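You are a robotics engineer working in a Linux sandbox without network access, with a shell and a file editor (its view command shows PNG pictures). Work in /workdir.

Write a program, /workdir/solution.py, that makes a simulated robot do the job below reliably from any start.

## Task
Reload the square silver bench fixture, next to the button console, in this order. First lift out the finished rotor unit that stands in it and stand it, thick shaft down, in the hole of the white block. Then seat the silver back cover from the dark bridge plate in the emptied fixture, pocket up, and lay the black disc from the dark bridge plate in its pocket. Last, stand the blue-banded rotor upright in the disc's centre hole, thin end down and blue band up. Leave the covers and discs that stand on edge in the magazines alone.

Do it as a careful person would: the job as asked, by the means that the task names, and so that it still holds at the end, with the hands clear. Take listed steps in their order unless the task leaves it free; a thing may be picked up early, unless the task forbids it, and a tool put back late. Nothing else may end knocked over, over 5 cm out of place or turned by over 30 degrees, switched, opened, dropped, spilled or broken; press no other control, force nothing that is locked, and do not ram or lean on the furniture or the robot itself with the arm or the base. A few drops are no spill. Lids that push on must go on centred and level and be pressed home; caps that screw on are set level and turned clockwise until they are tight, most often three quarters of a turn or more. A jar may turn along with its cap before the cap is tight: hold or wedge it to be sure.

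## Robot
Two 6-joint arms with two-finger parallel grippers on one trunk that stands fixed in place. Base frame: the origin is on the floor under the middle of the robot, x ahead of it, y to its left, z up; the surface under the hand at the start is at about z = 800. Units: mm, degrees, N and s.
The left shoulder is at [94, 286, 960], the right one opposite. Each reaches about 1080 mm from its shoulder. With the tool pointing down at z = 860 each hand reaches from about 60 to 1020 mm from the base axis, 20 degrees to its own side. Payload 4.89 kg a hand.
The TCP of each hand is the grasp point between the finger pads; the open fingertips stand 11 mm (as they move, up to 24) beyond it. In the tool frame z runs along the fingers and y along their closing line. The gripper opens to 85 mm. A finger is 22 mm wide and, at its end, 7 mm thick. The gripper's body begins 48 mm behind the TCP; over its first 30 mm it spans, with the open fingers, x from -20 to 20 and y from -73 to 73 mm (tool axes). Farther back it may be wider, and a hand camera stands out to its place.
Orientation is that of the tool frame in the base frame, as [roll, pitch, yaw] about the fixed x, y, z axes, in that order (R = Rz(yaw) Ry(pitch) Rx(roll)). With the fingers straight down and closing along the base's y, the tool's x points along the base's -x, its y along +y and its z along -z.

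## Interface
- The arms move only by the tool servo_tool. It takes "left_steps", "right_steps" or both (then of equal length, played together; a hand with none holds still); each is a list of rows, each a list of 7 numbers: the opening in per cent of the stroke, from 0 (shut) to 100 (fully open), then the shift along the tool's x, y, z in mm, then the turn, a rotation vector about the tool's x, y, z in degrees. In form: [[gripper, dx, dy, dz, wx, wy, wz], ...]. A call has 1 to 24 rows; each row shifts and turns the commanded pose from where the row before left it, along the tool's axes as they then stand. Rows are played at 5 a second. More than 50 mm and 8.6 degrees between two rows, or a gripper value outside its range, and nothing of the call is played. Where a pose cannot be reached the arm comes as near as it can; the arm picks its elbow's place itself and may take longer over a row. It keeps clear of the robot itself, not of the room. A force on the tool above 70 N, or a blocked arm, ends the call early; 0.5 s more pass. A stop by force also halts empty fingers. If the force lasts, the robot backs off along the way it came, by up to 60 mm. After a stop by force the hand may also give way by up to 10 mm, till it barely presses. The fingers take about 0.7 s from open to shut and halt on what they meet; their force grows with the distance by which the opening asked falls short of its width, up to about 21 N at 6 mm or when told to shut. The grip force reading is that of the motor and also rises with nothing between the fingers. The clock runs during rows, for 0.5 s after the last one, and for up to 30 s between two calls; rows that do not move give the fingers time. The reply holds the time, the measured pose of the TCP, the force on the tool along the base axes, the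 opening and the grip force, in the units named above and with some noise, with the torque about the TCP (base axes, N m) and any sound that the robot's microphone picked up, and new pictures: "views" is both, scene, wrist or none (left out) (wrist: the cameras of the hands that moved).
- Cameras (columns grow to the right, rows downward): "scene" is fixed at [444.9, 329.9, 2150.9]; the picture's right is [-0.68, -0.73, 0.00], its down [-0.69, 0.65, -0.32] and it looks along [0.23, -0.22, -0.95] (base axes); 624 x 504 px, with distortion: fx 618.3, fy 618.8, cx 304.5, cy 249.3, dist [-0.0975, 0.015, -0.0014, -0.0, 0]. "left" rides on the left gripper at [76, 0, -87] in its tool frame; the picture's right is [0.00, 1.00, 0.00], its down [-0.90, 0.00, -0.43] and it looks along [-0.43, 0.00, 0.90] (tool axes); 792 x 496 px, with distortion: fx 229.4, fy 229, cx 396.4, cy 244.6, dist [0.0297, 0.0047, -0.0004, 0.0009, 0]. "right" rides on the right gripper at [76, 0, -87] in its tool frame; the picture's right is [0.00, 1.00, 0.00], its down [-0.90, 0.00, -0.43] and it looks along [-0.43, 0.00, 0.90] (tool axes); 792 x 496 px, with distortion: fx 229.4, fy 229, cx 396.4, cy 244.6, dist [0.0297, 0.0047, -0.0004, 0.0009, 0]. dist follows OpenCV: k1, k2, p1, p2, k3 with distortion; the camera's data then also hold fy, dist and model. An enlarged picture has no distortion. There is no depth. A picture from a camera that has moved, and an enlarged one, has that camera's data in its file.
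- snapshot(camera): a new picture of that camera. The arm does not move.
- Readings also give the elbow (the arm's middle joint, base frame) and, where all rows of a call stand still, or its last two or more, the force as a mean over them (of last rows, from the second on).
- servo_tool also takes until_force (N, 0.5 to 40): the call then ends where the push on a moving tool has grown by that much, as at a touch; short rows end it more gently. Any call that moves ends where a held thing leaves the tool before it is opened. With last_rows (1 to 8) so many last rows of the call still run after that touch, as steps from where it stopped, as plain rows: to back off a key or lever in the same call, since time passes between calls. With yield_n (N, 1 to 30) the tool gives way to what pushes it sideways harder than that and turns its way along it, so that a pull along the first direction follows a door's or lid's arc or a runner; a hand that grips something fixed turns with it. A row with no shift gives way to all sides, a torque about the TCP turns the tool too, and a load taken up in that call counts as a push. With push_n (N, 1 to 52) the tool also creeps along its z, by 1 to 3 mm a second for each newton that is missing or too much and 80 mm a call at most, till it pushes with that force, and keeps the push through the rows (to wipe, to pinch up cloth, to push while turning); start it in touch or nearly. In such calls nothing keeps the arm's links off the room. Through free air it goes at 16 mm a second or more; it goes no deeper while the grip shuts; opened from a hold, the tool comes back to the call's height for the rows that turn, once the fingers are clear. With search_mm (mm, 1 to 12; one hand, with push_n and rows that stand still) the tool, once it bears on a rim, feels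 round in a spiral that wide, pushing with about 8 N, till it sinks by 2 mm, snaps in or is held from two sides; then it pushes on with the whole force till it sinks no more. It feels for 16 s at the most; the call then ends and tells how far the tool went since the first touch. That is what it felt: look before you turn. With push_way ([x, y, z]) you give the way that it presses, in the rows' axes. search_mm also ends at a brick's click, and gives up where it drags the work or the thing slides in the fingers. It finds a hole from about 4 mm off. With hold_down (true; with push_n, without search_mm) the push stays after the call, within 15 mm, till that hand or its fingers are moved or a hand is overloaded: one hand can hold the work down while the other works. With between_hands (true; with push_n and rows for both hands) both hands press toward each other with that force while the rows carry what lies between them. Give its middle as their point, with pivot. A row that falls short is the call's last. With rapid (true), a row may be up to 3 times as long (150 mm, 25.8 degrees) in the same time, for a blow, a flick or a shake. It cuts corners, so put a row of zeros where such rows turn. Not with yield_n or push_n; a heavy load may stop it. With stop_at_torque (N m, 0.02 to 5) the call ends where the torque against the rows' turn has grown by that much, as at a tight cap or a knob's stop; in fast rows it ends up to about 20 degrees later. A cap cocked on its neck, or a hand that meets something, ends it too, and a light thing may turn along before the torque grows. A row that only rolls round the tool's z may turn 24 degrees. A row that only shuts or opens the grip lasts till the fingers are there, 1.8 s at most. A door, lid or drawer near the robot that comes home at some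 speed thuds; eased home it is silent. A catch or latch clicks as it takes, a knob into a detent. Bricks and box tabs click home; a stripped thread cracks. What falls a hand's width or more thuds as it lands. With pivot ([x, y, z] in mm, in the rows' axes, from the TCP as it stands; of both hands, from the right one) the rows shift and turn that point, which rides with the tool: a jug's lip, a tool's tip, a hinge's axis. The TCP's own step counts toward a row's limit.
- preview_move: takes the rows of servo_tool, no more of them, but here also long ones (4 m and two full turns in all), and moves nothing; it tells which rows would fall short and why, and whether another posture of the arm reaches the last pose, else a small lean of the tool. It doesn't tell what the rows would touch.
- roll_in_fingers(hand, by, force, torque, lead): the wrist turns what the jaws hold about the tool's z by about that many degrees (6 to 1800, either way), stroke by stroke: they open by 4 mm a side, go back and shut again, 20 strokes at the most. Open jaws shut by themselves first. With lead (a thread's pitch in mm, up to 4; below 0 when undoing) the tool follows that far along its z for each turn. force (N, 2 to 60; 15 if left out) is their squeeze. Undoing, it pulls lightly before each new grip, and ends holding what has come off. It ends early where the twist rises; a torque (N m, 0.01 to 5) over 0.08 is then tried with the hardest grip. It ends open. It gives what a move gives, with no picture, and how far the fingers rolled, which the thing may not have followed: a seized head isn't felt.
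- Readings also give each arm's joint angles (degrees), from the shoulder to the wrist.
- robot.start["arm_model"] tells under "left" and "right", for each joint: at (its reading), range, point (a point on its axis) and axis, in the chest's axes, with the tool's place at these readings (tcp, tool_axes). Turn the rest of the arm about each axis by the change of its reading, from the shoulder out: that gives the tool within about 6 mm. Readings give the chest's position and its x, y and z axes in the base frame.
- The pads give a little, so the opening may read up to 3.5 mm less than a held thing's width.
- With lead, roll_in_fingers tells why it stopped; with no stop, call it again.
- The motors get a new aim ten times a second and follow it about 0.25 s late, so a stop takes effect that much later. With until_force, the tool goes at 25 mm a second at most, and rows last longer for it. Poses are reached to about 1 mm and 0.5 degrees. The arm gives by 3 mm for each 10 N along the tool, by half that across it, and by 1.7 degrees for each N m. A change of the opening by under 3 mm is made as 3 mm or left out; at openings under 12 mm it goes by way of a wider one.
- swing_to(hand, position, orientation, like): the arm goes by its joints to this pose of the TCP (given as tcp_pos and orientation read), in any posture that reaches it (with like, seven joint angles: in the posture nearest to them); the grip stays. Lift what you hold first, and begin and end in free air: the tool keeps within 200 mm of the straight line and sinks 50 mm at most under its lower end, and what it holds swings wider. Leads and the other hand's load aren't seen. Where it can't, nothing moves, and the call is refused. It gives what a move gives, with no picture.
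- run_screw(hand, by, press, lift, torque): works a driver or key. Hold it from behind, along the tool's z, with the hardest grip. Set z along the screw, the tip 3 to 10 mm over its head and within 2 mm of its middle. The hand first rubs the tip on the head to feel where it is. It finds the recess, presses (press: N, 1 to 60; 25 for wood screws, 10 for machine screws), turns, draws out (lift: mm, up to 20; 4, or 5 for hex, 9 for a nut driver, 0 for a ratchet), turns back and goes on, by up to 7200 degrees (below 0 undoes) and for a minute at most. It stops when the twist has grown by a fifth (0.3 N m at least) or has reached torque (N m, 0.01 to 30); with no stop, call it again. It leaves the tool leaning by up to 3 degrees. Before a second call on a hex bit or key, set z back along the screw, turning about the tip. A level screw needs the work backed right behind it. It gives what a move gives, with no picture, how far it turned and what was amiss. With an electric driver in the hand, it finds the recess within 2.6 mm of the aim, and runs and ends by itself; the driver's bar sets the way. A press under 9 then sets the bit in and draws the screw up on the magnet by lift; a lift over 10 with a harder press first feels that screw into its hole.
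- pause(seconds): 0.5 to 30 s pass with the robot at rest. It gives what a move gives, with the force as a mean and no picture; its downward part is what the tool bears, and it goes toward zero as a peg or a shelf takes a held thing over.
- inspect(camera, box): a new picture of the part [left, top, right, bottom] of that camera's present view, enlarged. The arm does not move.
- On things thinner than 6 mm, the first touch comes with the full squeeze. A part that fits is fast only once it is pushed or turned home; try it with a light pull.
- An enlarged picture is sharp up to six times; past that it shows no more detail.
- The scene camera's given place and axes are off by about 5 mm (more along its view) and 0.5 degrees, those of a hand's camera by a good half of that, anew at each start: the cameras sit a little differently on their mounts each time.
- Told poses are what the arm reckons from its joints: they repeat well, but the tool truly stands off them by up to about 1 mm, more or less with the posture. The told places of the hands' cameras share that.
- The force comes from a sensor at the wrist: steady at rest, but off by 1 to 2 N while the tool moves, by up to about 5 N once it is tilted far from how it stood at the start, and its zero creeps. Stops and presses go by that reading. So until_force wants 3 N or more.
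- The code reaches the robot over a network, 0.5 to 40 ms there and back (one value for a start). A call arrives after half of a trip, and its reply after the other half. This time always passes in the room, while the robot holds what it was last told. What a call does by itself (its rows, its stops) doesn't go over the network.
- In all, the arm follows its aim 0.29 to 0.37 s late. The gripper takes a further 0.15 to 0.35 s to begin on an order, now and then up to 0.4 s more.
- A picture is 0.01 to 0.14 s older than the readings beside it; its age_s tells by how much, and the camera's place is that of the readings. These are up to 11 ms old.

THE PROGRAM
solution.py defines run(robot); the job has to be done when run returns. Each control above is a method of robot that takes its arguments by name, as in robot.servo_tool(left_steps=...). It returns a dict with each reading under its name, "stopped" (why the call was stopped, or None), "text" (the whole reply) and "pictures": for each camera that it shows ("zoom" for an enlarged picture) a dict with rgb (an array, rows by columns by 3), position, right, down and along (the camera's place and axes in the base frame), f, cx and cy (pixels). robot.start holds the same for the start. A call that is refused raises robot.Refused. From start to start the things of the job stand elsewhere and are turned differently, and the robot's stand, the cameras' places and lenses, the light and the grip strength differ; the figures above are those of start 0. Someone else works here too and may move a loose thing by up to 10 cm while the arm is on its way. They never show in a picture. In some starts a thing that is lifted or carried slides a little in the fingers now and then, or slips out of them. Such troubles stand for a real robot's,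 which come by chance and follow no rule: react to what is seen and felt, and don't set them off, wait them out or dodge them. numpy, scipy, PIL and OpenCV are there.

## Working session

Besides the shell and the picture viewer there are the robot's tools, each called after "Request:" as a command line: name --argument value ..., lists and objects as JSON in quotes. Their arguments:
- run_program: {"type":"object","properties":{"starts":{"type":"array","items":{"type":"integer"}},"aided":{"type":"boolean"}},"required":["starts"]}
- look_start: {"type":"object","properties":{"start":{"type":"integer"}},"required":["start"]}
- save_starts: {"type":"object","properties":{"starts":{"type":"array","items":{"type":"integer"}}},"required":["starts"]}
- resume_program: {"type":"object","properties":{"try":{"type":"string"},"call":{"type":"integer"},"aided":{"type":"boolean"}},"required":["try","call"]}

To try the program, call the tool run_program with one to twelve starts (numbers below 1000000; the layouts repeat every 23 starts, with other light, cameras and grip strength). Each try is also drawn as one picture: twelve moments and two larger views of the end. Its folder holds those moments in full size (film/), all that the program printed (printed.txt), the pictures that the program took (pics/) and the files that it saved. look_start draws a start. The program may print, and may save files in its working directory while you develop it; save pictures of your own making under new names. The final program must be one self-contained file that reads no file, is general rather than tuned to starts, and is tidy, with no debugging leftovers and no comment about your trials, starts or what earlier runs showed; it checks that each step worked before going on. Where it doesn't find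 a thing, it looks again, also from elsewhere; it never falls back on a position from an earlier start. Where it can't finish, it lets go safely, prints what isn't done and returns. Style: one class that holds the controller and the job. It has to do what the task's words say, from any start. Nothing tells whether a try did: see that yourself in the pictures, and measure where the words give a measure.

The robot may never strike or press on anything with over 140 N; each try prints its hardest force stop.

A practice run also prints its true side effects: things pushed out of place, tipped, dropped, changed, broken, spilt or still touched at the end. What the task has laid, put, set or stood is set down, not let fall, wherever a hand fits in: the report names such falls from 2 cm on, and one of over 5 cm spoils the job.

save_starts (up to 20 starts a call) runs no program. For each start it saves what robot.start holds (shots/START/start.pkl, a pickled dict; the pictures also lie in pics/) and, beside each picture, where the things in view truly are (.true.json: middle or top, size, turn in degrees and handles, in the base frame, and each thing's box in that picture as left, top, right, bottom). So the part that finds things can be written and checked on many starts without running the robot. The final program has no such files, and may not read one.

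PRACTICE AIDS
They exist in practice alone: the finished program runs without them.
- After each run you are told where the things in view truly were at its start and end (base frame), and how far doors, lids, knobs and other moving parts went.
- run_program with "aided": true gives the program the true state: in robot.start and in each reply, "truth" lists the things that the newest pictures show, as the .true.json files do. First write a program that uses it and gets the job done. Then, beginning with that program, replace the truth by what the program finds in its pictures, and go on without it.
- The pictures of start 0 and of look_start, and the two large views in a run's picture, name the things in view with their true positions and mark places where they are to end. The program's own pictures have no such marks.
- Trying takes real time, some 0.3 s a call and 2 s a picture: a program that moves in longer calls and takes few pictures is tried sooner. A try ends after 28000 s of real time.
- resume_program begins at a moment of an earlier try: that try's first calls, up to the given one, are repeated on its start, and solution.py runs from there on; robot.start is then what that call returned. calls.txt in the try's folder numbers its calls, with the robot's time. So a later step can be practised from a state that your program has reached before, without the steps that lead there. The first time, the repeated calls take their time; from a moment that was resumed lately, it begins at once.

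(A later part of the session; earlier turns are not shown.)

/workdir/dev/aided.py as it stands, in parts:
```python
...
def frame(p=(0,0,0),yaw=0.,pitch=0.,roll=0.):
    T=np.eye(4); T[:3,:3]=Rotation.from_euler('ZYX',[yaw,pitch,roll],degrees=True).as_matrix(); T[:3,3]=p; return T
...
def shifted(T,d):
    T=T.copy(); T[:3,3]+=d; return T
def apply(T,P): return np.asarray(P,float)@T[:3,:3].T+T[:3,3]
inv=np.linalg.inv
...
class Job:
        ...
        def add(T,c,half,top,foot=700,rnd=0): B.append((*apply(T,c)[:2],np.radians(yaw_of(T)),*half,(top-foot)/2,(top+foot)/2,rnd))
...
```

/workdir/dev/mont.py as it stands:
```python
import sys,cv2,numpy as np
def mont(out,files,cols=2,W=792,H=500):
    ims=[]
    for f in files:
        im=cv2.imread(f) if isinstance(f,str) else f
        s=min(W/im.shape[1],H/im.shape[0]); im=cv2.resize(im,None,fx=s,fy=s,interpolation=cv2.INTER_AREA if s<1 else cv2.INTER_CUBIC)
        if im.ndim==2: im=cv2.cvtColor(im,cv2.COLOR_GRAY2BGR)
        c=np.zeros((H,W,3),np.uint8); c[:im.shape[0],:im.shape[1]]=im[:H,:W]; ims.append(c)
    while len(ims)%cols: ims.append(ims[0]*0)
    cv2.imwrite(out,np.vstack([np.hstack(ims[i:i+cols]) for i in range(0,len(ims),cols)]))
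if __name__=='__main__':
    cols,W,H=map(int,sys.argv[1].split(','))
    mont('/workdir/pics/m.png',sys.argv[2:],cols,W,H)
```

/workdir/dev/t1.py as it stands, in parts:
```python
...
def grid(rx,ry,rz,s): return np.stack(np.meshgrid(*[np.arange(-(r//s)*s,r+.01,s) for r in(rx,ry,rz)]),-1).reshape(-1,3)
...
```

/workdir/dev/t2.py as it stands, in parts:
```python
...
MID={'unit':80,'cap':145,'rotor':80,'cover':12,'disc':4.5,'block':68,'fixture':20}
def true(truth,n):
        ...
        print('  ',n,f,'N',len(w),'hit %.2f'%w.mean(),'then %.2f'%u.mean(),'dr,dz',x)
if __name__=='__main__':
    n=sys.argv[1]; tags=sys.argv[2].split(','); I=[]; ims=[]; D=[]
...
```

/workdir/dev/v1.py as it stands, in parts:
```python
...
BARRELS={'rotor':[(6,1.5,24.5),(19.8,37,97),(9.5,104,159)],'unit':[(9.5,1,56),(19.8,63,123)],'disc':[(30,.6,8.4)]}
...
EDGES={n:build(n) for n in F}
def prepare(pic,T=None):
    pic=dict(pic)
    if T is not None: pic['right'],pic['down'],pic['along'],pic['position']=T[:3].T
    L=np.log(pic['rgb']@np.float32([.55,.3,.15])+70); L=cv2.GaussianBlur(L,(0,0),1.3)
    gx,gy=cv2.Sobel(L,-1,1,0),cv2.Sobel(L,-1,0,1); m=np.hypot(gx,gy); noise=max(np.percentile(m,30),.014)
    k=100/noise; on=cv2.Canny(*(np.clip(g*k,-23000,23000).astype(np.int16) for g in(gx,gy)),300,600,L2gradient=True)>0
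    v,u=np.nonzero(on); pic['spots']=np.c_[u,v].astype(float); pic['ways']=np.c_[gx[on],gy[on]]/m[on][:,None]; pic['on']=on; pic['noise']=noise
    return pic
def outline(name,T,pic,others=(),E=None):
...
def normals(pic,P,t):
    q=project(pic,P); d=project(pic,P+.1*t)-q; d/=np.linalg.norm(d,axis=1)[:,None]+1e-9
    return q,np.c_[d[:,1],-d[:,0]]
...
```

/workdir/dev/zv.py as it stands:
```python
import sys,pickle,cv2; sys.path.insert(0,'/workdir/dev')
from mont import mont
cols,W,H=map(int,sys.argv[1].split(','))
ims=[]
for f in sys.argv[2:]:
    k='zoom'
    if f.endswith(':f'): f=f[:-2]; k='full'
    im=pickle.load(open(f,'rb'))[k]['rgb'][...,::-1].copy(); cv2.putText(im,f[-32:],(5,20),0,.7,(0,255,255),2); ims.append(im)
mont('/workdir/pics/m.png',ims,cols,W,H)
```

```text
truly, parts that move: red emergency stop slides from 0 (shut) to 8 (open) mm: 0 at the start, 0 to 0 on the way, 0 at the end; counter reset button slides from 0 (shut) to 4 (open) mm: -0 at the start, -0 to -0 on the way, -0 at the end; press power switch turns from 0 (shut) to 90 (open) degrees: 90 at the start, 90 to 90 on the way, 90 at the end; press button slides from 0 (shut) to 4 (open) mm: -0 at the start, -0 to -0 on the way, -0 at the end; back button slides from 0 (shut) to 4 (open) mm: -0 at the start, -0 to -0 on the way, -0 at the end; index button slides from 0 (shut) to 4 (open) mm: -0 at the start, -0 to -0 on the way, -0 at the end; back cover of the pressed unit turns from 0 (shut) to 360 (open) degrees: 0 at the start, 0 to 0 on the way, 0 at the end

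start 15: the program ran to its end; ended at 4 s after 8 calls; force stops 0; side effects: none; picture: runs/009_start15/film.png
truly, at the start (base frame, mm): pressed rotor unit middle [550.0, 125.0, 884.0], turned -90.0 degrees; unit stand well top [865.0, -201.0, 812.0], turned -44.0 degrees; back cover middle [866.0, 260.0, 818.0], turned 122.0 degrees; bench fixture nest top [550.0, 125.0, 820.0], turned -90.0 degrees; inertia disc middle [885.0, 43.0, 810.0], turned 85.0 degrees; back cover pocket top [866.0, 260.0, 819.0], turned 110.0 degrees; blue banded rotor middle [950.0, -70.0, 826.0], turned -90.0 degrees; inertia disc bore top [885.0, 43.0, 791.0], turned 73.0 degrees; counter reset button middle [522.0, -150.0, 839.0], slid to -0.0 (shut 0.0, open 4.0); press button middle [522.0, -100.0, 839.0], slid to -0.0 (shut 0.0, open 4.0); press power switch middle [526.0, -200.0, 844.0], turned to 90.0 degrees (shut 0.0, open 90.0); red emergency stop middle [565.0, -255.0, 858.0], slid to 0.0 (shut 0.0, open 8.0); back button middle [522.0, -50.0, 839.0], slid to -0.0 (shut 0.0, open 4.0); index button middle [522.0, 0.0, 839.0], slid to -0.0 (shut 0.0, open 4.0); back cover of the pressed unit middle [550.0, 125.0, 947.0], turned to 0.0 degrees (shut 0.0, open 360.0); white unit stand middle [865.0, -201.0, 840.0], turned -44.0 degrees
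truly, at the end (base frame, mm): pressed rotor unit middle [550.0, 125.0, 884.0], turned -90.0 degrees; unit stand well top [865.0, -201.0, 812.0], turned -44.0 degrees; back cover middle [866.0, 260.0, 818.0], turned 122.0 degrees; bench fixture nest top [550.0, 125.0, 820.0], turned -90.0 degrees; inertia disc middle [885.0, 43.0, 810.0], turned 85.0 degrees; back cover pocket top [866.0, 260.0, 819.0], turned 110.0 degrees; blue banded rotor middle [950.0, -70.0, 826.0], turned -90.0 degrees; inertia disc bore top [885.0, 43.0, 791.0], turned 73.0 degrees; green rack middle [545.0, -440.0, 811.0], turned -90.0 degrees; red emergency stop middle [565.0, -255.0, 858.0], slid to 0.0 (shut 0.0, open 8.0); red reject tray middle [560.0, -660.0, 815.0], turned -90.0 degrees; press power switch middle [526.0, -200.0, 844.0], turned to 90.0 degrees (shut 0.0, open 90.0); grey rag middle [340.0, -711.0, 801.0], its own corners [[238.0, -636.0, 801.0], [239.0, -640.0, 803.0], [440.0, -640.0, 802.0], [439.0, -639.0, 801.0]], 52% lying open; back cover of the pressed unit middle [550.0, 125.0, 947.0], turned to 0.0 degrees (shut 0.0, open 360.0); counter reset button middle [522.0, -150.0, 839.0], slid to -0.0 (shut 0.0, open 4.0)
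truly, parts that move: counter reset button slides from 0 (shut) to 4 (open) mm: -0 at the start, -0 to -0 on the way, -0 at the end; press button slides from 0 (shut) to 4 (open) mm: -0 at the start, -0 to -0 on the way, -0 at the end; press power switch turns from 0 (shut) to 90 (open) degrees: 90 at the start, 90 to 90 on the way, 90 at the end; red emergency stop slides from 0 (shut) to 8 (open) mm: 0 at the start, 0 to 0 on the way, 0 at the end; back button slides from 0 (shut) to 4 (open) mm: -0 at the start, -0 to -0 on the way, -0 at the end; index button slides from 0 (shut) to 4 (open) mm: -0 at the start, -0 to -0 on the way, -0 at the end; back cover of the pressed unit turns from 0 (shut) to 360 (open) degrees: 0 at the start, 0 to 0 on the way, 0 at the end

start 16: the program ran to its end; ended at 5 s after 8 calls; force stops 0; side effects: none; picture: runs/009_start16/film.png
truly, at the start (base frame, mm): pressed rotor unit middle [550.0, 125.0, 884.0], turned -90.0 degrees; unit stand well top [987.0, -277.0, 812.0], turned 76.0 degrees; back cover middle [1057.0, 225.0, 818.0], turned 4.0 degrees; bench fixture nest top [550.0, 125.0, 820.0], turned -90.0 degrees; inertia disc middle [853.0, 32.0, 810.0], turned 84.0 degrees; back cover pocket top [1057.0, 225.0, 819.0], turned -8.0 degrees; blue banded rotor middle [950.0, -70.0, 826.0], turned -90.0 degrees; inertia disc bore top [853.0, 32.0, 791.0], turned 72.0 degrees; counter reset button middle [522.0, -150.0, 839.0], slid to -0.0 (shut 0.0, open 4.0); press power switch middle [526.0, -200.0, 844.0], turned to 90.0 degrees (shut 0.0, open 90.0); press button middle [522.0, -100.0, 839.0], slid to -0.0 (shut 0.0, open 4.0); red emergency stop middle [565.0, -255.0, 858.0],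 slid to 0.0 (shut 0.0, open 8.0); back cover of the pressed unit middle [550.0, 125.0, 947.0], turned to 0.0 degrees (shut 0.0, open 360.0); back button middle [522.0, -50.0, 839.0], slid to -0.0 (shut 0.0, open 4.0); index button middle [522.0, 0.0, 839.0], slid to -0.0 (shut 0.0, open 4.0); green rack middle [545.0, -440.0, 811.0], turned -90.0 degrees
truly, at the end (base frame, mm): pressed rotor unit middle [550.0, 125.0, 884.0], turned -90.0 degrees; unit stand well top [987.0, -277.0, 812.0], turned 76.0 degrees; back cover middle [1057.0, 225.0, 818.0], turned 4.0 degrees; bench fixture nest top [550.0, 125.0, 820.0], turned -90.0 degrees; inertia disc middle [853.0, 32.0, 810.0], turned 84.0 degrees; back cover pocket top [1057.0, 225.0, 819.0], turned -8.0 degrees; blue banded rotor middle [950.0, -70.0, 826.0], turned -90.0 degrees; inertia disc bore top [853.0, 32.0, 791.0], turned 72.0 degrees; green rack middle [545.0, -440.0, 811.0], turned -90.0 degrees; red emergency stop middle [565.0, -255.0, 858.0], slid to 0.0 (shut 0.0, open 8.0); red reject tray middle [560.0, -660.0, 815.0], turned -90.0 degrees; press power switch middle [526.0, -200.0, 844.0], turned to 90.0 degrees (shut 0.0, open 90.0); grey rag middle [340.0, -711.0, 801.0], its own corners [[238.0, -636.0, 801.0], [239.0, -640.0, 803.0], [440.0, -640.0, 802.0], [439.0, -639.0, 801.0]], 52% lying open; back cover of the pressed unit middle [550.0, 125.0, 947.0], turned to 0.0 degrees (shut 0.0, open 360.0); counter reset button middle [522.0, -150.0, 839.0], slid to -0.0 (shut 0.0, open 4.0)
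truly, parts that move: counter reset button slides from 0 (shut) to 4 (open) mm: -0 at the start, -0 to -0 on the way, -0 at the end; press power switch turns from 0 (shut) to 90 (open) degrees: 90 at the start, 90 to 90 on the way, 90 at the end; press button slides from 0 (shut) to 4 (open) mm: -0 at the start, -0 to -0 on the way, -0 at the end; red emergency stop slides from 0 (shut) to 8 (open) mm: 0 at the start, 0 to 0 on the way, 0 at the end; back cover of the pressed unit turns from 0 (shut) to 360 (open) degrees: 0 at the start, 0 to 0 on the way, 0 at the end; back button slides from 0 (shut) to 4 (open) mm: -0 at the start, -0 to -0 on the way, -0 at the end; index button slides from 0 (shut) to 4 (open) mm: -0 at the start, -0 to -0 on the way, -0 at the end

start 17: the program ran to its end; ended at 5 s after 8 calls; force stops 0; side effects: none; picture: runs/009_start17/film.png
truly, at the start (base frame, mm): pressed rotor unit middle [600.0, 125.0, 884.0], turned -90.0 degrees; unit stand well top [1061.0, -309.0, 812.0], turned -62.0 degrees; back cover middle [898.0, 55.0, 818.0], turned -6.0 degrees; bench fixture nest top [600.0, 125.0, 820.0], turned -90.0 degrees; inertia disc middle [905.0, 319.0, 810.0], turned 97.0 degrees; back cover pocket top [898.0, 55.0, 819.0], turned -18.0 degrees; blue banded rotor middle [1000.0, -70.0, 826.0], turned -90.0 degrees; inertia disc bore top [905.0, 319.0, 791.0], turned 85.0 degrees; back cover of the pressed unit middle [600.0, 125.0, 947.0], turned to 0.0 degrees (shut 0.0, open 360.0); press power switch middle [576.0, -200.0, 844.0], turned to 90.0 degrees (shut 0.0, open 90.0); counter reset button middle [572.0, -150.0, 839.0], slid to -0.0 (shut 0.0, open 4.0); red emergency stop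 middle [615.0, -255.0, 858.0], slid to 0.0 (shut 0.0, open 8.0); press button middle [572.0, -100.0, 839.0], slid to -0.0 (shut 0.0, open 4.0); back button middle [572.0, -50.0, 839.0], slid to -0.0 (shut 0.0, open 4.0); index button middle [572.0, 0.0, 839.0], slid to -0.0 (shut 0.0, open 4.0); green rack middle [595.0, -440.0, 811.0], turned -90.0 degrees
truly, at the end (base frame, mm): pressed rotor unit middle [600.0, 125.0, 884.0], turned -90.0 degrees; unit stand well top [1061.0, -309.0, 812.0], turned -62.0 degrees; back cover middle [898.0, 55.0, 818.0], turned -6.0 degrees; bench fixture nest top [600.0, 125.0, 820.0], turned -90.0 degrees; inertia disc middle [905.0, 319.0, 810.0], turned 97.0 degrees; back cover pocket top [898.0, 55.0, 819.0], turned -18.0 degrees; blue banded rotor middle [1000.0, -70.0, 826.0], turned -90.0 degrees; inertia disc bore top [905.0, 319.0, 791.0], turned 85.0 degrees; green rack middle [595.0, -440.0, 811.0], turned -90.0 degrees; red emergency stop middle [615.0, -255.0, 858.0], slid to 0.0 (shut 0.0, open 8.0); grey rag middle [390.0, -711.0, 801.0], its own corners [[288.0, -636.0, 801.0], [289.0, -640.0, 803.0], [490.0, -640.0, 802.0], [489.0, -639.0, 801.0]], 52% lying open; red reject tray middle [610.0, -660.0, 815.0], turned -90.0 degrees; press power switch middle [576.0, -200.0, 844.0], turned to 90.0 degrees (shut 0.0, open 90.0); back cover of the pressed unit middle [600.0, 125.0, 947.0], turned to 0.0 degrees (shut 0.0, open 360.0); counter reset button middle [572.0, -150.0, 839.0], slid to -0.0 (shut 0.0, open 4.0)
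truly, parts that move: back cover of the pressed unit turns from 0 (shut) to 360 (open) degrees: 0 at the start, 0 to 0 on the way, 0 at the end; press power switch turns from 0 (shut) to 90 (open) degrees: 90 at the start, 90 to 90 on the way, 90 at the end; counter reset button slides from 0 (shut) to 4 (open) mm: -0 at the start, -0 to -0 on the way, -0 at the end; red emergency stop slides from 0 (shut) to 8 (open) mm: 0 at the start, 0 to 0 on the way, 0 at the end; press button slides from 0 (shut) to 4 (open) mm: -0 at the start, -0 to -0 on the way, -0 at the end; back button slides from 0 (shut) to 4 (open) mm: -0 at the start, -0 to -0 on the way, -0 at the end; index button slides from 0 (shut) to 4 (open) mm: -0 at the start, -0 to -0 on the way, -0 at the end

start 18: the program ran to its end; ended at 4 s after 8 calls; force stops 0; side effects: none; picture: runs/009_start18/film.png
truly, at the start (base frame, mm): pressed rotor unit middle [550.0, 125.0, 884.0], turned -90.0 degrees; back cover middle [1040.0, 254.0, 818.0], turned -45.0 degrees; bench fixture nest top [550.0, 125.0, 820.0], turned -90.0 degrees; inertia disc middle [912.0, 323.0, 810.0], turned -27.0 degrees; back cover pocket top [1040.0, 254.0, 819.0], turned -57.0 degrees; blue banded rotor middle [950.0, -70.0, 826.0], turned -90.0 degrees; inertia disc bore top [912.0, 323.0, 791.0], turned -39.0 degrees; red emergency stop middle [565.0, -255.0, 858.0], slid to 0.0 (shut 0.0, open 8.0); press power switch middle [526.0, -200.0, 844.0], turned to 90.0 degrees (shut 0.0, open 90.0); counter reset button middle [522.0, -150.0, 839.0], slid to -0.0 (shut 0.0, open 4.0); press button middle [522.0, -100.0, 839.0], slid to -0.0 (shut 0.0, open 4.0); back cover of the pressed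 unit middle [550.0, 125.0, 947.0], turned to 0.0 degrees (shut 0.0, open 360.0); back button middle [522.0, -50.0, 839.0], slid to -0.0 (shut 0.0, open 4.0); index button middle [522.0, 0.0, 839.0], slid to -0.0 (shut 0.0, open 4.0); green rack middle [545.0, -440.0, 811.0], turned -90.0 degrees
truly, at the end (base frame, mm): pressed rotor unit middle [550.0, 125.0, 884.0], turned -90.0 degrees; back cover middle [1040.0, 254.0, 818.0], turned -45.0 degrees; bench fixture nest top [550.0, 125.0, 820.0], turned -90.0 degrees; inertia disc middle [912.0, 323.0, 810.0], turned -27.0 degrees; back cover pocket top [1040.0, 254.0, 819.0], turned -57.0 degrees; blue banded rotor middle [950.0, -70.0, 826.0], turned -90.0 degrees; inertia disc bore top [912.0, 323.0, 791.0], turned -39.0 degrees; green rack middle [545.0, -440.0, 811.0], turned -90.0 degrees; red emergency stop middle [565.0, -255.0, 858.0], slid to 0.0 (shut 0.0, open 8.0); red reject tray middle [560.0, -660.0, 815.0], turned -90.0 degrees; press power switch middle [526.0, -200.0, 844.0], turned to 90.0 degrees (shut 0.0, open 90.0); grey rag middle [340.0, -711.0, 801.0], its own corners [[238.0, -636.0, 801.0], [239.0, -640.0, 803.0], [440.0, -640.0, 802.0], [439.0, -639.0, 801.0]], 52% lying open; back cover of the pressed unit middle [550.0, 125.0, 947.0], turned to 0.0 degrees (shut 0.0, open 360.0); counter reset button middle [522.0, -150.0, 839.0], slid to -0.0 (shut 0.0, open 4.0)
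truly, parts that move: red emergency stop slides from 0 (shut) to 8 (open) mm: 0 at the start, 0 to 0 on the way, 0 at the end; press power switch turns from 0 (shut) to 90 (open) degrees: 90 at the start, 90 to 90 on the way, 90 at the end; counter reset button slides from 0 (shut) to 4 (open) mm: -0 at the start, -0 to -0 on the way, -0 at the end; press button slides from 0 (shut) to 4 (open) mm: -0 at the start, -0 to -0 on the way, -0 at the end; back cover of the pressed unit turns from 0 (shut) to 360 (open) degrees: 0 at the start, 0 to 0 on the way, 0 at the end; back button slides from 0 (shut) to 4 (open) mm: -0 at the start, -0 to -0 on the way, -0 at the end; index button slides from 0 (shut) to 4 (open) mm: -0 at the start, -0 to -0 on the way, -0 at the end

start 19: the program ran to its end; ended at 4 s after 8 calls; force stops 0; side effects: none; picture: runs/009_start19/film.png
truly, at the start (base frame, mm): pressed rotor unit middle [550.0, 125.0, 884.0], turned -90.0 degrees; back cover middle [1046.0, 187.0, 818.0], turned -120.0 degrees; bench fixture nest top [550.0, 125.0, 820.0], turned -90.0 degrees; inertia disc middle [945.0, 166.0, 810.0], turned 5.0 degrees; back cover pocket top [1046.0, 187.0, 819.0], turned -132.0 degrees; blue banded rotor middle [950.0, -70.0, 826.0], turned -90.0 degrees; inertia disc bore top [945.0, 166.0, 791.0], turned -7.0 degrees; counter reset button middle [522.0, -150.0, 839.0], slid to -0.0 (shut 0.0, open 4.0); press button middle [522.0, -100.0, 839.0], slid to -0.0 (shut 0.0, open 4.0); press power switch middle [526.0, -200.0, 844.0], turned to 90.0 degrees (shut 0.0, open 90.0); back button middle [522.0, -50.0, 839.0], slid to -0.0 (shut 0.0, open 4.0); red emergency stop middle [565.0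, -255.0, 858.0], slid to 0.0 (shut 0.0, open 8.0); back cover of the pressed unit middle [550.0, 125.0, 947.0], turned to 0.0 degrees (shut 0.0, open 360.0); index button middle [522.0, 0.0, 839.0], slid to -0.0 (shut 0.0, open 4.0); green rack middle [545.0, -440.0, 811.0], turned -90.0 degrees
truly, at the end (base frame, mm): pressed rotor unit middle [550.0, 125.0, 884.0], turned -90.0 degrees; back cover middle [1046.0, 187.0, 818.0], turned -120.0 degrees; bench fixture nest top [550.0, 125.0, 820.0], turned -90.0 degrees; inertia disc middle [945.0, 166.0, 810.0], turned 5.0 degrees; back cover pocket top [1046.0, 187.0, 819.0], turned -132.0 degrees; blue banded rotor middle [950.0, -70.0, 826.0], turned -90.0 degrees; inertia disc bore top [945.0, 166.0, 791.0], turned -7.0 degrees; green rack middle [545.0, -440.0, 811.0], turned -90.0 degrees; red emergency stop middle [565.0, -255.0, 858.0], slid to 0.0 (shut 0.0, open 8.0); red reject tray middle [560.0, -660.0, 815.0], turned -90.0 degrees; press power switch middle [526.0, -200.0, 844.0], turned to 90.0 degrees (shut 0.0, open 90.0); grey rag middle [340.0, -711.0, 801.0], its own corners [[238.0, -636.0, 801.0], [239.0, -640.0, 803.0], [440.0, -640.0, 802.0], [439.0, -639.0, 801.0]], 52% lying open; back cover of the pressed unit middle [550.0, 125.0, 947.0], turned to 0.0 degrees (shut 0.0, open 360.0); counter reset button middle [522.0, -150.0, 839.0], slid to -0.0 (shut 0.0, open 4.0)
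truly, parts that move: counter reset button slides from 0 (shut) to 4 (open) mm: -0 at the start, -0 to -0 on the way, -0 at the end; press button slides from 0 (shut) to 4 (open) mm: -0 at the start, -0 to -0 on the way, -0 at the end; press power switch turns from 0 (shut) to 90 (open) degrees: 90 at the start, 90 to 90 on the way, 90 at the end; back button slides from 0 (shut) to 4 (open) mm: -0 at the start, -0 to -0 on the way, -0 at the end; red emergency stop slides from 0 (shut) to 8 (open) mm: 0 at the start, 0 to 0 on the way, 0 at the end; back cover of the pressed unit turns from 0 (shut) to 360 (open) degrees: 0 at the start, 0 to 0 on the way, 0 at the end; index button slides from 0 (shut) to 4 (open) mm: -0 at the start, -0 to -0 on the way, -0 at the end
```

```bash
cd /workdir; python3 dev/zv.py 4,440,356 runs/009_start{8,11,13,15}/01*.pkl runs/009_start{8,11,13,15}/02*.pkl runs/009_start{8,11,13,15}/03*.pkl; python3 - <<'E'
import pickle,glob,numpy as np
for f in sorted(glob.glob('/workdir/runs/009*/01*.pkl')):
    d=pickle.load(open(f,'rb')); p=d['full']; print(f[18:26],p['position'],p['along'],p['f'],p['rgb'].shape,d['zoom']['f'])
E
```

```text
start10/ [ 783.3 -199.3 1821.6] [-0.0823  0.1964 -0.9771] 487.4 (504, 624, 3) 592.9
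start11/ [ 891.9 -227.4 1828.1] [-0.131   0.2415 -0.9615] 473.6 (504, 624, 3) 593.2
start12/ [ 654.9  124.5 1896.2] [ 0.2307 -0.0232 -0.9727] 308.1 (504, 624, 3) 728.4
start13/ [ 757.  -189.8 1871.5] [ 0.0338  0.118  -0.9924] 378.0 (504, 624, 3) 577.4
start14/ [ 577.5  105.  1870.5] [ 0.2111 -0.0562 -0.9758] 328.1 (504, 624, 3) 654.4
start15/ [ 910.6 -297.2 2103.1] [-0.1793  0.2751 -0.9446] 618.3 (504, 624, 3) 763.6
start16/ [ 686.7  -52.4 1879.1] [ 0.0377  0.1553 -0.9871] 415.7 (504, 624, 3) 578.4
start17/ [1034.9 -148.8 1870.1] [-0.2355  0.1703 -0.9568] 399.8 (504, 624, 3) 661.6
start18/ [ 573.6   32.1 1918.4] [ 0.1271 -0.0065 -0.9919] 401.4 (504, 624, 3) 818.0
start19/ [ 764.   311.3 1844. ] [-0.0756 -0.2937 -0.9529] 466.6 (504, 624, 3) 573.3
start8/0 [ 970.7  103.  2200.9] [-0.1613 -0.1085 -0.9809] 531.1 (504, 624, 3) 801.2
start9/0 [ 985.6 -357.8 2091.6] [-0.1859  0.2867 -0.9398] 618.3 (504, 624, 3) 781.4
```

View /workdir/pics/m.png

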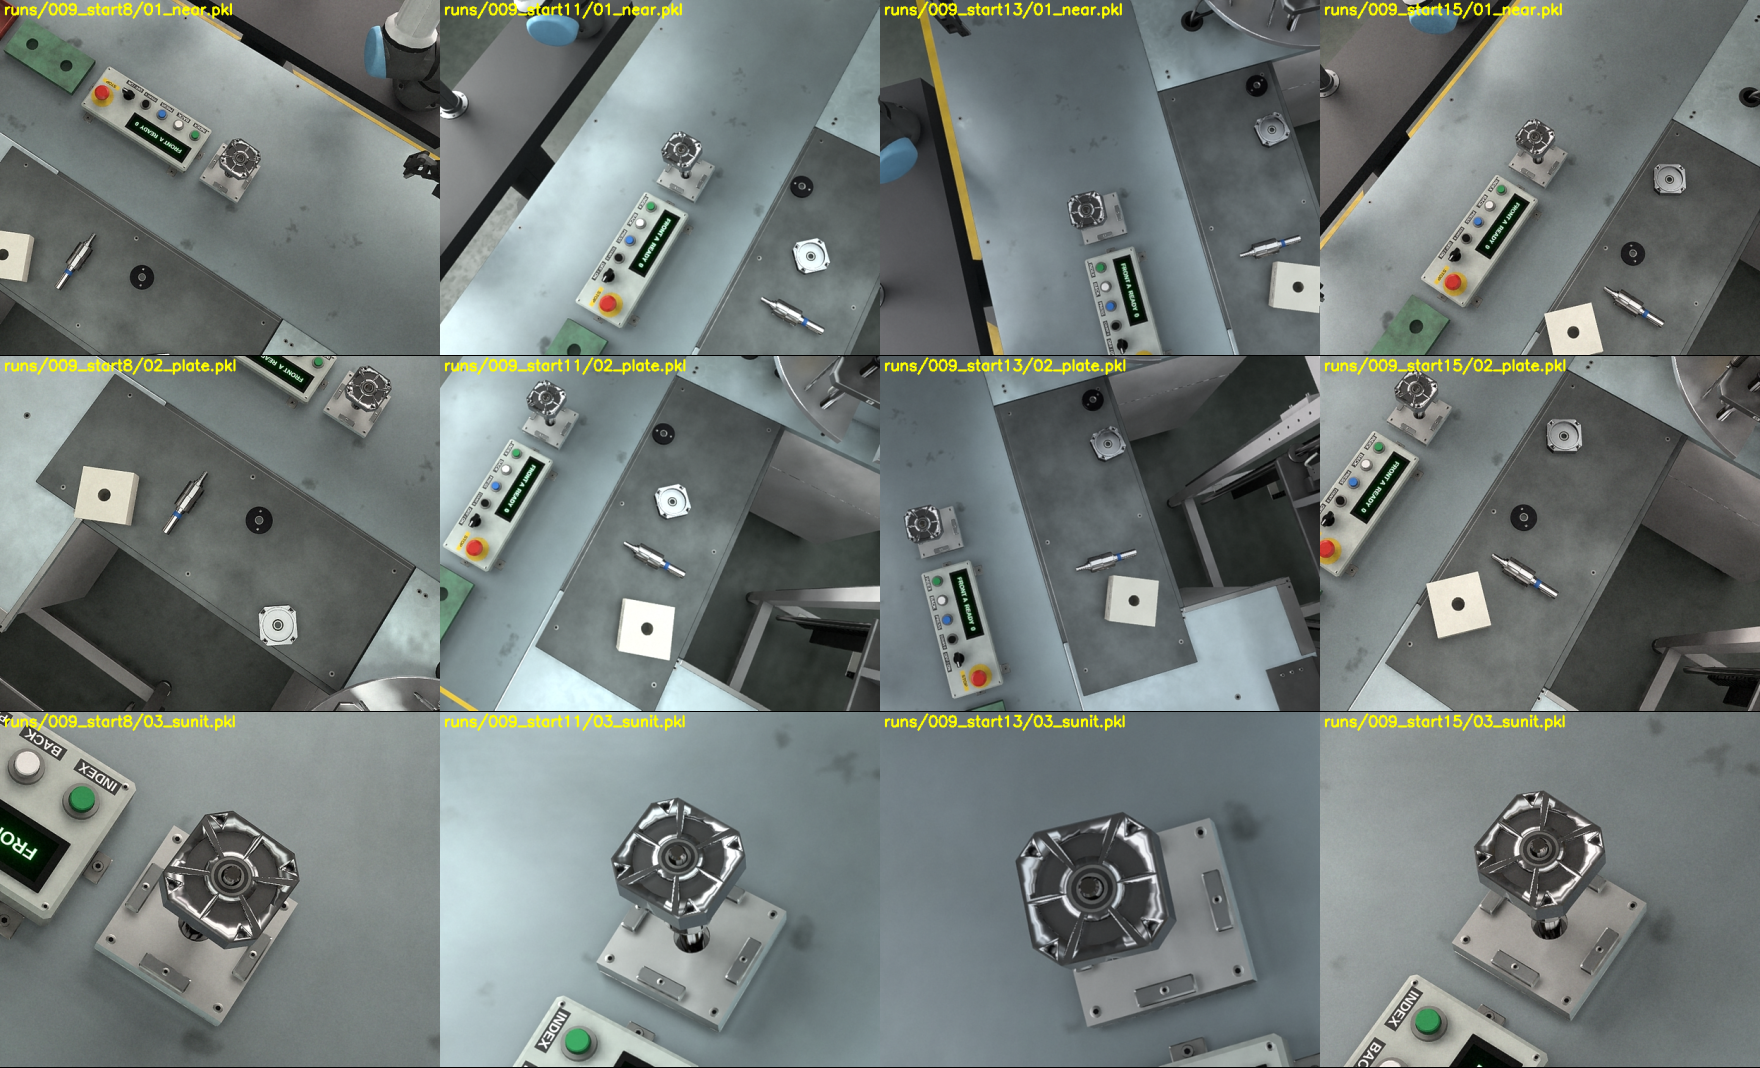

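```bash
cd /workdir/dev; cat > t7.py <<'E'
from t2 import *
import time
EDGES['cap']=np.vstack([EDGES['cap'],EDGES['unit']]); BARRELS['cap']=BARRELS['unit']
def fields(pic,px):
    H,W=pic['on'].shape; ang=np.arctan2(*pic['ways'].T[::-1]); u,v=pic['spots'].T.astype(int); maps=np.zeros((36,H,W),np.float32)
    for b in range(24):
        im=np.ones((H,W),np.uint8); k=np.cos(ang-b*np.pi/12)>.96; im[v[k],u[k]]=0
        maps[b]=np.exp(-.5*(cv2.distanceTransform(im,cv2.DIST_L2,3).clip(0,6*px)/px)**2)
    maps[24:]=np.maximum(maps[:12],maps[12:24])
    for m in maps: m-=CL*cv2.blur(m,(int(12*px),)*2)
    return maps
CL=.7
def scan2(pic,name,poses,shifts,tol,others=(),most=110):
    H,W=pic['on'].shape; far=(poses[0][:3,3]-pic['position'])@pic['along']; maps=fields(pic,tol*pic['f']/far); out=[]
    K=(np.array([[pic['f'],0,pic['cx']+.5],[0,pic['f'],pic['cy']+.5],[0,0,1]])@[pic['right'],pic['down'],pic['along']]).astype(np.float32)
    _,tile=np.unique(np.round(shifts/(.3*far)),axis=0,return_inverse=True)
    for k in range(tile.max()+1):
        S=shifts[tile==k]; D=(S@K.T).astype(np.float32).T[...,None]
        for T in poses:
            P,t,e=outline(name,shifted(T,S.mean(0)),pic,others); j=np.linspace(0,len(P)-1,most).astype(int); P,t,e=P[j],t[j],e[j]
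            q,n=normals(pic,P,t); b=np.round(np.arctan2(n[:,1],n[:,0])*12/np.pi).astype(int)%24; b=np.where(e[:,6]>0,b,24+b%12).astype(np.int32)
            x,y,z=((P-S.mean(0)-pic['position'])@K.T).astype(np.float32).T[:,None]+D
            s=maps.take((b*H+(y/z).clip(0,H-1).astype(np.int32))*W+(x/z).clip(0,W-1).astype(np.int32)).mean(1)
            for _ in range(2):
                i=s.argmax(); out.append((s[i],shifted(T,S[i]))); s[abs(S-S[i]).max(1)<30]=-1
    return sorted(out,key=lambda a:-a[0])
def lying(az,z=826): return frame((0,0,z),az,90)@frame((0,0,-80))
if __name__=='__main__':
  for run in sorted(glob.glob('/workdir/runs/009*')):
    a,b=[pickle.load(open(run+f,'rb')) for f in('/01_near.pkl','/02_plate.pkl')]; F=true(a['truth'],'fixture')[:3,3]; line=run[18:]
    for n,d,poses,c,g in(('cap',a,[frame((0,0,804),y) for y in range(0,90,10)],(600,100,0),grid(250,350,0,3.5)),
                         ('block',b,[frame((0,0,806),y) for y in range(0,90,6)],F*[1,1,0]+[400,-105,0],grid(150,400,0,3.5)),
                         ('cover',b,[frame((0,0,806),y) for y in range(0,90,10)],F*[1,1,0]+[400,-105,0],grid(150,400,0,3.5)),
                         ('disc',b,[frame((0,0,806))],F*[1,1,0]+[400,-105,0],grid(150,400,0,3.5)),
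                         ('rotor',b,[lying(y) for y in range(3,360,6)],F*[1,1,0]+[400,-105,0],grid(150,400,0,3.5))):
        pic=prepare(d['zoom']); t=time.time(); C=scan2(pic,n,[shifted(T,c) for T in poses],g,2.2); T=true(b['truth'],'unit' if n=='cap' else n); mid=(0,0,MID[n])
        if T is None: T=C[0][1]
        ok=[np.linalg.norm(apply(A,mid)-apply(T,mid))<30 and A[:3,2]@T[:3,2]>.9 for s,A in C]
        line+=' | %s %.2f/%.2f %3d,%3d %.1fs'%(n,C[ok.index(True)][0],C[ok.index(False)][0],*(apply(C[ok.index(True)][1],mid)-apply(T,mid))[:2],time.time()-t)
    print(line)
E
OMP_NUM_THREADS=1 python3 t7.py
```

```text
start10 | cap 0.25/0.21   1,  3 0.7s | block 0.45/0.20  -4,  5 0.6s | cover 0.40/0.14   0,  2 0.4s | disc 0.54/0.19   1,  1 0.1s | rotor 0.18/0.17  -3,  6 2.6s
start11 | cap 0.33/0.16   7,  3 0.8s | block 0.53/0.22   8,  3 0.7s | cover 0.41/0.19   9,  1 0.4s | disc 0.63/0.18  10,  2 0.1s | rotor 0.19/0.16   7,  2 2.6s
start12 | cap 0.42/0.20   7,  0 0.8s | block 0.60/0.21   7, -4 0.7s | cover 0.44/0.16   8, -1 0.5s | disc 0.58/0.20   6,  0 0.1s | rotor 0.29/0.20   7,  0 2.6s
start13 | cap 0.29/0.18   4, -2 0.7s | block 0.51/0.28   0,  0 0.6s | cover 0.37/0.16   5, -1 0.4s | disc 0.65/0.20   5, -1 0.1s | rotor 0.20/0.17   7, -1 2.5s
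start14 | cap 0.31/0.22  -6, -7 0.8s | block 0.50/0.21  -5, -6 0.7s | cover 0.42/0.14  -7, -7 0.4s | disc 0.65/0.21  -9, -6 0.1s | rotor 0.28/0.21  -7, -4 2.6s
start15 | cap 0.36/0.20  -6,  3 0.8s | block 0.55/0.23  -2,  7 0.7s | cover 0.43/0.15 -10,  5 0.4s | disc 0.66/0.19  -8,  5 0.1s | rotor 0.24/0.22  -7,  6 2.5s
start16 | cap 0.30/0.21   4,  6 0.7s | block 0.42/0.18   1,  6 0.6s | cover 0.38/0.12   5,  8 0.4s | disc 0.67/0.19   2,  9 0.1s | rotor 0.28/0.18   3,  9 2.4s
start17 | cap 0.33/0.17  -7,  0 0.7s | block 0.51/0.20 -12, -7 0.6s | cover 0.38/0.14 -10, -7 0.4s | disc 0.66/0.24  -6, -5 0.1s | rotor 0.27/0.18 -10, -8 2.5s
start18 | cap 0.42/0.20  -2,  0 0.8s | block 0.63/0.22   0,  0 0.7s | cover 0.42/0.13  -6,  0 0.4s | disc 0.58/0.22  -7, -2 0.1s | rotor 0.28/0.21  -7,  2 2.6s
start19 | cap 0.30/0.20   1,  0 0.7s | block 0.54/0.24   0,  0 0.6s | cover 0.39/0.13   2,  1 0.4s | disc 0.68/0.15   1,  1 0.1s | rotor 0.22/0.19   0, 13 2.3s
start8 | cap 0.35/0.16   4,  0 0.7s | block 0.53/0.21   0,  0 0.7s | cover 0.44/0.12   0,  0 0.5s | disc 0.73/0.28   1,  1 0.1s | rotor 0.28/0.18   0,  2 2.4s
start9 | cap 0.33/0.16   7, -6 0.8s | block 0.58/0.21   3, -5 0.6s | cover 0.44/0.22   4, -9 0.4s | disc 0.59/0.17   8,-10 0.1s | rotor 0.23/0.18   3, -8 2.5s
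```

```bash
cd /workdir/dev; python3 - <<'E'
s=open('v1.py').read()
s=s.replace("def prepare(pic,T=None):","def prepare(pic,T=None,blur=1.3,thr=1):").replace("(0,0),1.3)","(0,0),blur)").replace("k=100/noise","k=100/noise/thr")
open('v1.py','w').write(s)
E
cat > t8.py <<'E'
from t7 import *
import t7
def case(run,blur,thr,tol,cl):
    t7.CL=cl; a,b=[pickle.load(open(run+f,'rb')) for f in('/01_near.pkl','/02_plate.pkl')]; F=true(a['truth'],'fixture')[:3,3]; o=[]
    for n,d,poses,c,g in(('cap',a,[frame((0,0,804),y) for y in range(0,90,10)],(600,100,0),grid(250,350,0,3.5)),
                         ('rotor',b,[lying(y) for y in range(3,360,6)][::1],F*[1,1,0]+[400,-105,0],grid(150,200,0,3.5))):
        pic=prepare(d['zoom'],None,blur,thr); C=scan2(pic,n,[shifted(T,c) for T in poses],g,tol); T=true(b['truth'],'unit' if n=='cap' else n); mid=(0,0,MID[n])
        ok=[np.linalg.norm(apply(A,mid)-apply(T,mid))<30 and A[:3,2]@T[:3,2]>.9 for s,A in C]
        o.append(C[ok.index(True)][0]/C[ok.index(False)][0])
    return o
from multiprocessing import Pool
runs=sorted(glob.glob('/workdir/runs/009*'))
for P in[(1.3,1,2.2,.7),(.7,1,2.2,.7),(.7,2,2.2,.7),(.7,3,2.2,.7),(.7,2,2.2,.3),(.7,2,1.6,.5),(.7,4,2.2,.3)]:
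    with Pool(2) as p: R=np.array(p.starmap(case,[(r,*P) for r in runs]))
    print(P,R.min(0),R.mean(0))
E
OMP_NUM_THREADS=1 python3 t8.py
```

```text
(1.3, 1, 2.2, 0.7) [1.2  1.06] [1.79 1.33]
(0.7, 1, 2.2, 0.7) [1.27 1.08] [1.91 1.3 ]
(0.7, 2, 2.2, 0.7) [1.34 1.07] [1.95 1.26]
(0.7, 3, 2.2, 0.7) [1.26 1.14] [1.95 1.29]
(0.7, 2, 2.2, 0.3) [1.39 1.1 ] [1.86 1.23]
(0.7, 2, 1.6, 0.5) [1.14 1.03] [1.83 1.22]
(0.7, 4, 2.2, 0.3) [1.35 0.95] [1.95 1.24]
```

Create /workdir/src.py:
```python
"""Reload the bench fixture: unit into the white block, then cover, disc and rotor into the fixture.

Things are located by fitting models of their edges to enlarged pictures: roughly from the scene
camera, then exactly from a hand's camera. What a hand holds is measured again before it is set in,
and a step counts only once the thing is seen in its seat.

Poses are 4 x 4 frames in mm. A thing's frame has its origin at the end that finishes lowest, and z
along its axis.
"""
import itertools

import cv2
import numpy as np
from numpy.linalg import inv, norm
from scipy.ndimage import map_coordinates
from scipy.spatial import cKDTree
from scipy.spatial.transform import Rotation

UP = np.array([0., 0., 1.])
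FINGERS_DOWN = np.diag([-1., 1., -1., 1.])
SIDE = {'left': 1, 'right': -1}
BENCH, PLATE = 800., 806.


def frame(point=(0, 0, 0), yaw=0., pitch=0., roll=0.):
    pose = np.eye(4)
    pose[:3, :3] = Rotation.from_euler('ZYX', [yaw, pitch, roll], degrees=True).as_matrix()
    pose[:3, 3] = point
    return pose


def tool(point, heading=0., tilt=0., lean=0.):
    """A tool pose whose fingers are tilted from straight down toward the heading."""
    return frame(point, heading, -tilt, lean) @ FINGERS_DOWN


def tool_angles(pose):
    return Rotation.from_matrix((pose @ FINGERS_DOWN)[:3, :3]).as_euler('ZYX', degrees=True) * [1, -1, 1]


def apply(pose, points):
    return np.asarray(points, float) @ pose[:3, :3].T + pose[:3, 3]


def shifted(pose, shift):
    pose = pose.copy()
    pose[:3, 3] += shift
    return pose


def backed(pose, distance):
    return shifted(pose, -distance * pose[:3, 2])


def turned(pose, point, degrees):
    """The pose after a turn about a point, given as a rotation vector."""
    turn = np.eye(4)
    turn[:3, :3] = Rotation.from_rotvec(degrees, degrees=True).as_matrix()
    return shifted(turn @ shifted(pose, -point), point)


def direction(vector):
    return np.degrees(np.arctan2(vector[1], vector[0]))


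def slant(pose):
    return np.degrees(np.arccos(np.clip(pose[2, 2], -1, 1)))


def wrapped(degrees):
    return (degrees + 180) % 360 - 180


def grid(step, *spans):
    """Shifts about zero that fill the (low, high) spans."""
    axes = [step * np.arange(np.ceil(low / step), np.floor(high / step) + 1) for low, high in spans]
    return np.stack(np.meshgrid(*axes), -1).reshape(-1, 3)


def fingertip(gap):
    """How far the fingertips stand beyond the TCP."""
    return min(23., np.sqrt(57.1 ** 2 - (gap / 2 - 4.9) ** 2) - 33)


# An edge is a list of samples: point, tangent, and whether its left side is known to be the brighter.
def line(start, end, sign=0, step=2.5):
    span = np.subtract(end, start)
    count = max(1, round(norm(span) / step))
    tangent = span / norm(span) * (sign or 1)
    return np.array([[*(start + span * (i + .5) / count), *tangent, abs(sign)] for i in range(count)])


def ring(radius, z, sign=0, x=0, y=0):
    angles = np.linspace(0, 2 * np.pi, int(12 + 1.8 * radius), endpoint=False)
    way = sign or 1
    return np.array([[x + radius * c, y + radius * s, z, -way * s, way * c, 0, abs(sign)]
                     for c, s in zip(np.cos(angles), np.sin(angles))])


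def fourfold(*edges):
    edge = np.vstack(edges)
    turns = [frame(yaw=yaw) for yaw in (0, 90, 180, 270)]
    return np.vstack([np.c_[apply(turn, edge[:, :3]), apply(turn, edge[:, 3:6]), edge[:, 6]] for turn in turns])


def octagon(foot, top, a=39.5, b=26.5):
    rims = [line((a, -b, z), (a, b, z)) for z in (foot, top)] + [line((a, b, z), (b, a, z)) for z in (foot, top)]
    return fourfold(*rims, line((a, b, foot), (a, b, top)), line((b, a, foot), (b, a, top)))


def bearing(z):
    return np.vstack([ring(6.8, z, -1), ring(9.1, z, 1), ring(11.9, z, -1)])


def pads(gap):
    """The edges of both finger pads in the tool frame."""
    end, root, edges = fingertip(gap) - 2.2, fingertip(gap) - 36.35, []
    for side in (-1, 1):
        face, inner, outer = (side * (gap / 2 + depth) for depth in (.3, 1.7, 7.05))
        edges += [line((11.4, inner, end - 1), (11.4, inner, root), side, 1.5),
                  line((11.4, outer, root), (11.4, outer, end - 6), side, 1.5),
                  line((-10.6, face, end - 3), (-10.6, face, root), 0, 1.5)]
        edges += [line((x, inner, z), (x, outer, z), 0, .6) for x, z in ((11.4, end), (11.4, root), (7.25, root))]
    return np.vstack(edges)


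def solid(foot, top, radius=1e4, half=(1e4, 1e4), middle=(0, 0), bore=-1):
    """What an upright cylinder and an upright box have in common."""
    return *middle, *half, radius, bore, foot, top


def hand_solids(gap):
    end = fingertip(gap)
    return ([solid(end - 38, end, half=(11.5, 7.3), middle=(0, side * (gap / 2 + 7))) for side in (-1, 1)]
            + [solid(-100, end - 36, half=(19, 22), middle=(0, side * (gap / 2 + 23))) for side in (-1, 1)]
            + [solid(-200, -48, half=(20, 45)), solid(-200, -80, 38)])


def hand_spheres(gap):
    """Spheres (x, y, z, radius) that cover the hand and its camera; the first 16 are on the fingers."""
    end, y = fingertip(gap), gap / 2
    fingers = [(11, y, end, 0), (11, y + 7, end, 0), (11, y + 13, end - 5, 0), (11, y + 13, end - 25, 0)]
    links = [(10, y + 24, end - 50, 8), (10, y / 2 + 43, -60, 8), (10, 62, -80, 10)]
    spheres = [(i * a, j * b, z, r) for a, b, z, r in fingers + links for i in (-1, 1) for j in (-1, 1)]
    spheres += [(x, j * 14, z, 4) for x, z in ((75, -117), (102, -105), (92, -84), (64, -95)) for j in (-1, 1)]
    spheres += [(0, 0, -68, 20), (-44, 0, -95, 18), (-44, 0, -112, 18)] + [(0, 0, z, 40) for z in (-125, -160, -200)]
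    return np.array(spheres, float)


# The unit's cap spins freely, so 'unit' is the round part alone and 'capped' has the cap's corners too.
UNIT_SOLIDS = [solid(0, 56, 9.4), solid(56, 62, 11), solid(62.2, 123.8, 19.6), solid(128.5, 131.5, 37.3)]
UNIT_EDGES = [ring(9.3, 0), ring(11, 56), ring(19.7, 62), ring(19.8, 93), ring(19.5, 124), ring(37.4, 128.5),
              bearing(152)]
UNIT_BARRELS = [(9.5, 1, 56), (19.8, 63, 123)]
SOLIDS = {
    'block': [solid(0, 67.1, half=(55, 55), bore=13.4)],
    'fixture': [solid(0, 19.8, half=(56, 56), bore=14)]
               + [solid(20, 27.4, half=(4.8, 20), middle=(x, 0)) for x in (-48, 48)]
               + [solid(20, 27.4, half=(20, 4.8), middle=(0, y)) for y in (-48, 48)],
    'cover': [solid(0, 12.8, 46.5, (39.4, 39.4), bore=6.8), solid(12.8, 21, 46.5, (39.4, 39.4), bore=32),
              solid(21, 23.2, 37.2, bore=32)],
    'disc': [solid(.5, 8.8, 29.7, bore=7.6)],
    'rotor': [solid(0, 2, 4.5), solid(1.8, 24, 6), solid(24, 30, 8.4), solid(30, 36, 12), solid(36.2, 97.8, 19.6),
              solid(98, 104, 10.9), solid(104, 159.7, 9.4)],
    'unit': UNIT_SOLIDS + [solid(131.5, 152, 47)],
    'capped': UNIT_SOLIDS + [solid(131.5, 152, 46.5, (39.4, 39.4))],
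    'pads': [],
}
EDGES = {name: np.vstack(edges) for name, edges in {
    'block': [ring(13.4, 67.1, -1),
              fourfold(line((55.3, -55.3, 67.7), (55.3, 55.3, 67.7), 1, 4), line((55.3, -55.3, 0), (55.3, 55.3, 0), 0, 4),
                       line((55.3, 55.3, 0), (55.3, 55.3, 68), 0, 4))],
    'fixture': [ring(14.8, 19.8),
                fourfold(line((56.1, -56, 19.8), (56.1, 56, 19.8)), line((56, -56, .5), (56, 56, .5)),
                         line((43.2, -18, 27.3), (43.2, 18, 27.3)), line((52.9, -18, 27.8), (52.9, 18, 27.8)),
                         ring(2, 20.3, -1, 48, 48), ring(1.5, 27.6, -1, 48, 0))],
    'cover': [octagon(0, 21), ring(37.3, 24), ring(32, 23.1), bearing(12.8), ring(13.9, 12.8)],
    'disc': [ring(29.8, 8.6, -1), ring(30, .5, -1), ring(9.1, 8.9, 1), ring(7.7, 8.9, -1)],
    'rotor': [ring(radius, z) for radius, z in (
        (4.5, 0), (6.1, 1.8), (8.4, 24), (12, 30), (19.3, 36), (19.7, 38.3), (19.8, 67), (19.6, 98), (10.9, 104.2),
        (9.5, 108.4), (9.5, 118.4), (9.4, 159.7))],
    'unit': UNIT_EDGES,
    'capped': UNIT_EDGES + [octagon(131.5, 152.5)],
}.items()}
BARRELS = {'rotor': [(6, 1.5, 24), (19.8, 37, 97), (9.5, 104, 159)], 'disc': [(30, .6, 8.4)],
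           'unit': UNIT_BARRELS, 'capped': UNIT_BARRELS}
BLUE_BAND = (0, 0, 113)
SIZE = {'block': (78, 68), 'fixture': (79, 28), 'cover': (48, 24), 'disc': (30, 9), 'rotor': (20, 160),
        'unit': (48, 160)}
LEAST_MATCH = {'block': .5, 'fixture': .35, 'cover': .4, 'disc': .45, 'rotor': .27, 'unit': .3, 'pads': .4}
SHAFTS = ('unit', 'rotor')
LYING = {'unit': (77, 27), 'rotor': (90, 20)}   # slant, and height of the middle over the surface

# The station in the fixture's frame: console, stop button, rack and tray, and the indexing machine.
FURNITURE = [solid(0, 52, half=(66, 162), middle=(0, -258)), solid(0, 70, half=(24, 24), middle=(10, -380)),
             solid(0, 32, half=(85, 210), middle=(5, -660)), solid(0, 500, half=(320, 330), middle=(800, 650)),
             solid(0, 500, half=(320, 300), middle=(640, 720))]
PLATE_EDGE, CLEAR_STRIP = 250, 160
WORK_AREA = (-200, 560), (-560, 400)

# Each step: what takes the thing; its foot's height in that; the depth of the way in; from how far over
# the seat it may be let go; the push that ends the way in; its width; and the opening to take it with.
STEPS = {
    'unit': dict(base='block', seat=6, depth=62, slack=14, push=10, width=39.5, opening=64),
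    'cover': dict(base='fixture', seat=20, depth=8, slack=5, push=6, width=80, opening=85),
    'disc': dict(base='cover', seat=13, depth=11, slack=15, push=4, width=60, opening=76),
    'rotor': dict(base='disc', seat=-15, depth=26, slack=8, push=12, width=39.5, opening=58),
}


class FixtureReloader:
    """A RuntimeError ends one attempt at a step; a LookupError ends the job."""

    def __init__(self, robot):
        self.robot = robot
        self.reading = robot.start
        self.lens = robot.start['pictures']
        self.shoulder = {hand: np.add(robot.start['chest position'], robot.start['arm_model'][hand]['point'][0])
                         for hand in SIDE}
        self.mount = {}
        for camera, view in self.lens.items():
            pose = np.vstack([np.c_[view['right'], view['down'], view['along'], view['position']], [0, 0, 0, 1]])
            self.mount[camera] = inv(self.tcp(camera)) @ pose if camera in SIDE else pose
        self.opening = {hand: 85. for hand in SIDE}
        self.at = {}        # where the things that no hand holds were last seen
        self.held = None    # hand, name, and the thing's pose in the tool frame
        self.pictures = {}  # those taken since the last move

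    # The job

    def run(self):
        left = list(STEPS)
        try:
            self.get_ready()
            while left:
                self.bring(left[0])
                left.pop(0)
            left = ['unit']
            self.bring('unit')
            print('Done: the unit stands in the block; cover, disc and rotor are in the fixture.')
        except (LookupError, RuntimeError, self.robot.Refused) as trouble:
            print(f'Not done ({trouble}): ' + ', '.join(f'{name} into {STEPS[name]["base"]}' for name in left))
        self.finish()

    def get_ready(self):
        for hand in SIDE:
            self.park(hand)
            self.calibrate(hand)
        self.find('unit')
        self.at['fixture'] = frame([*self.at['unit'][:2, 3], BENCH])
        self.survey('fixture')
        for name in ('block', 'rotor', 'cover', 'disc'):
            self.find(name)

    def bring(self, name):
        """Works on one step until the thing is seen in its seat."""
        base = STEPS[name]['base']
        troubled = False
        for _ in range(12):
            try:
                if troubled:
                    self.set_aside()
                    self.review(name)
                elif name not in self.at or not self.seated(name):
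                    self.survey(base)
                hand = self.survey(name)
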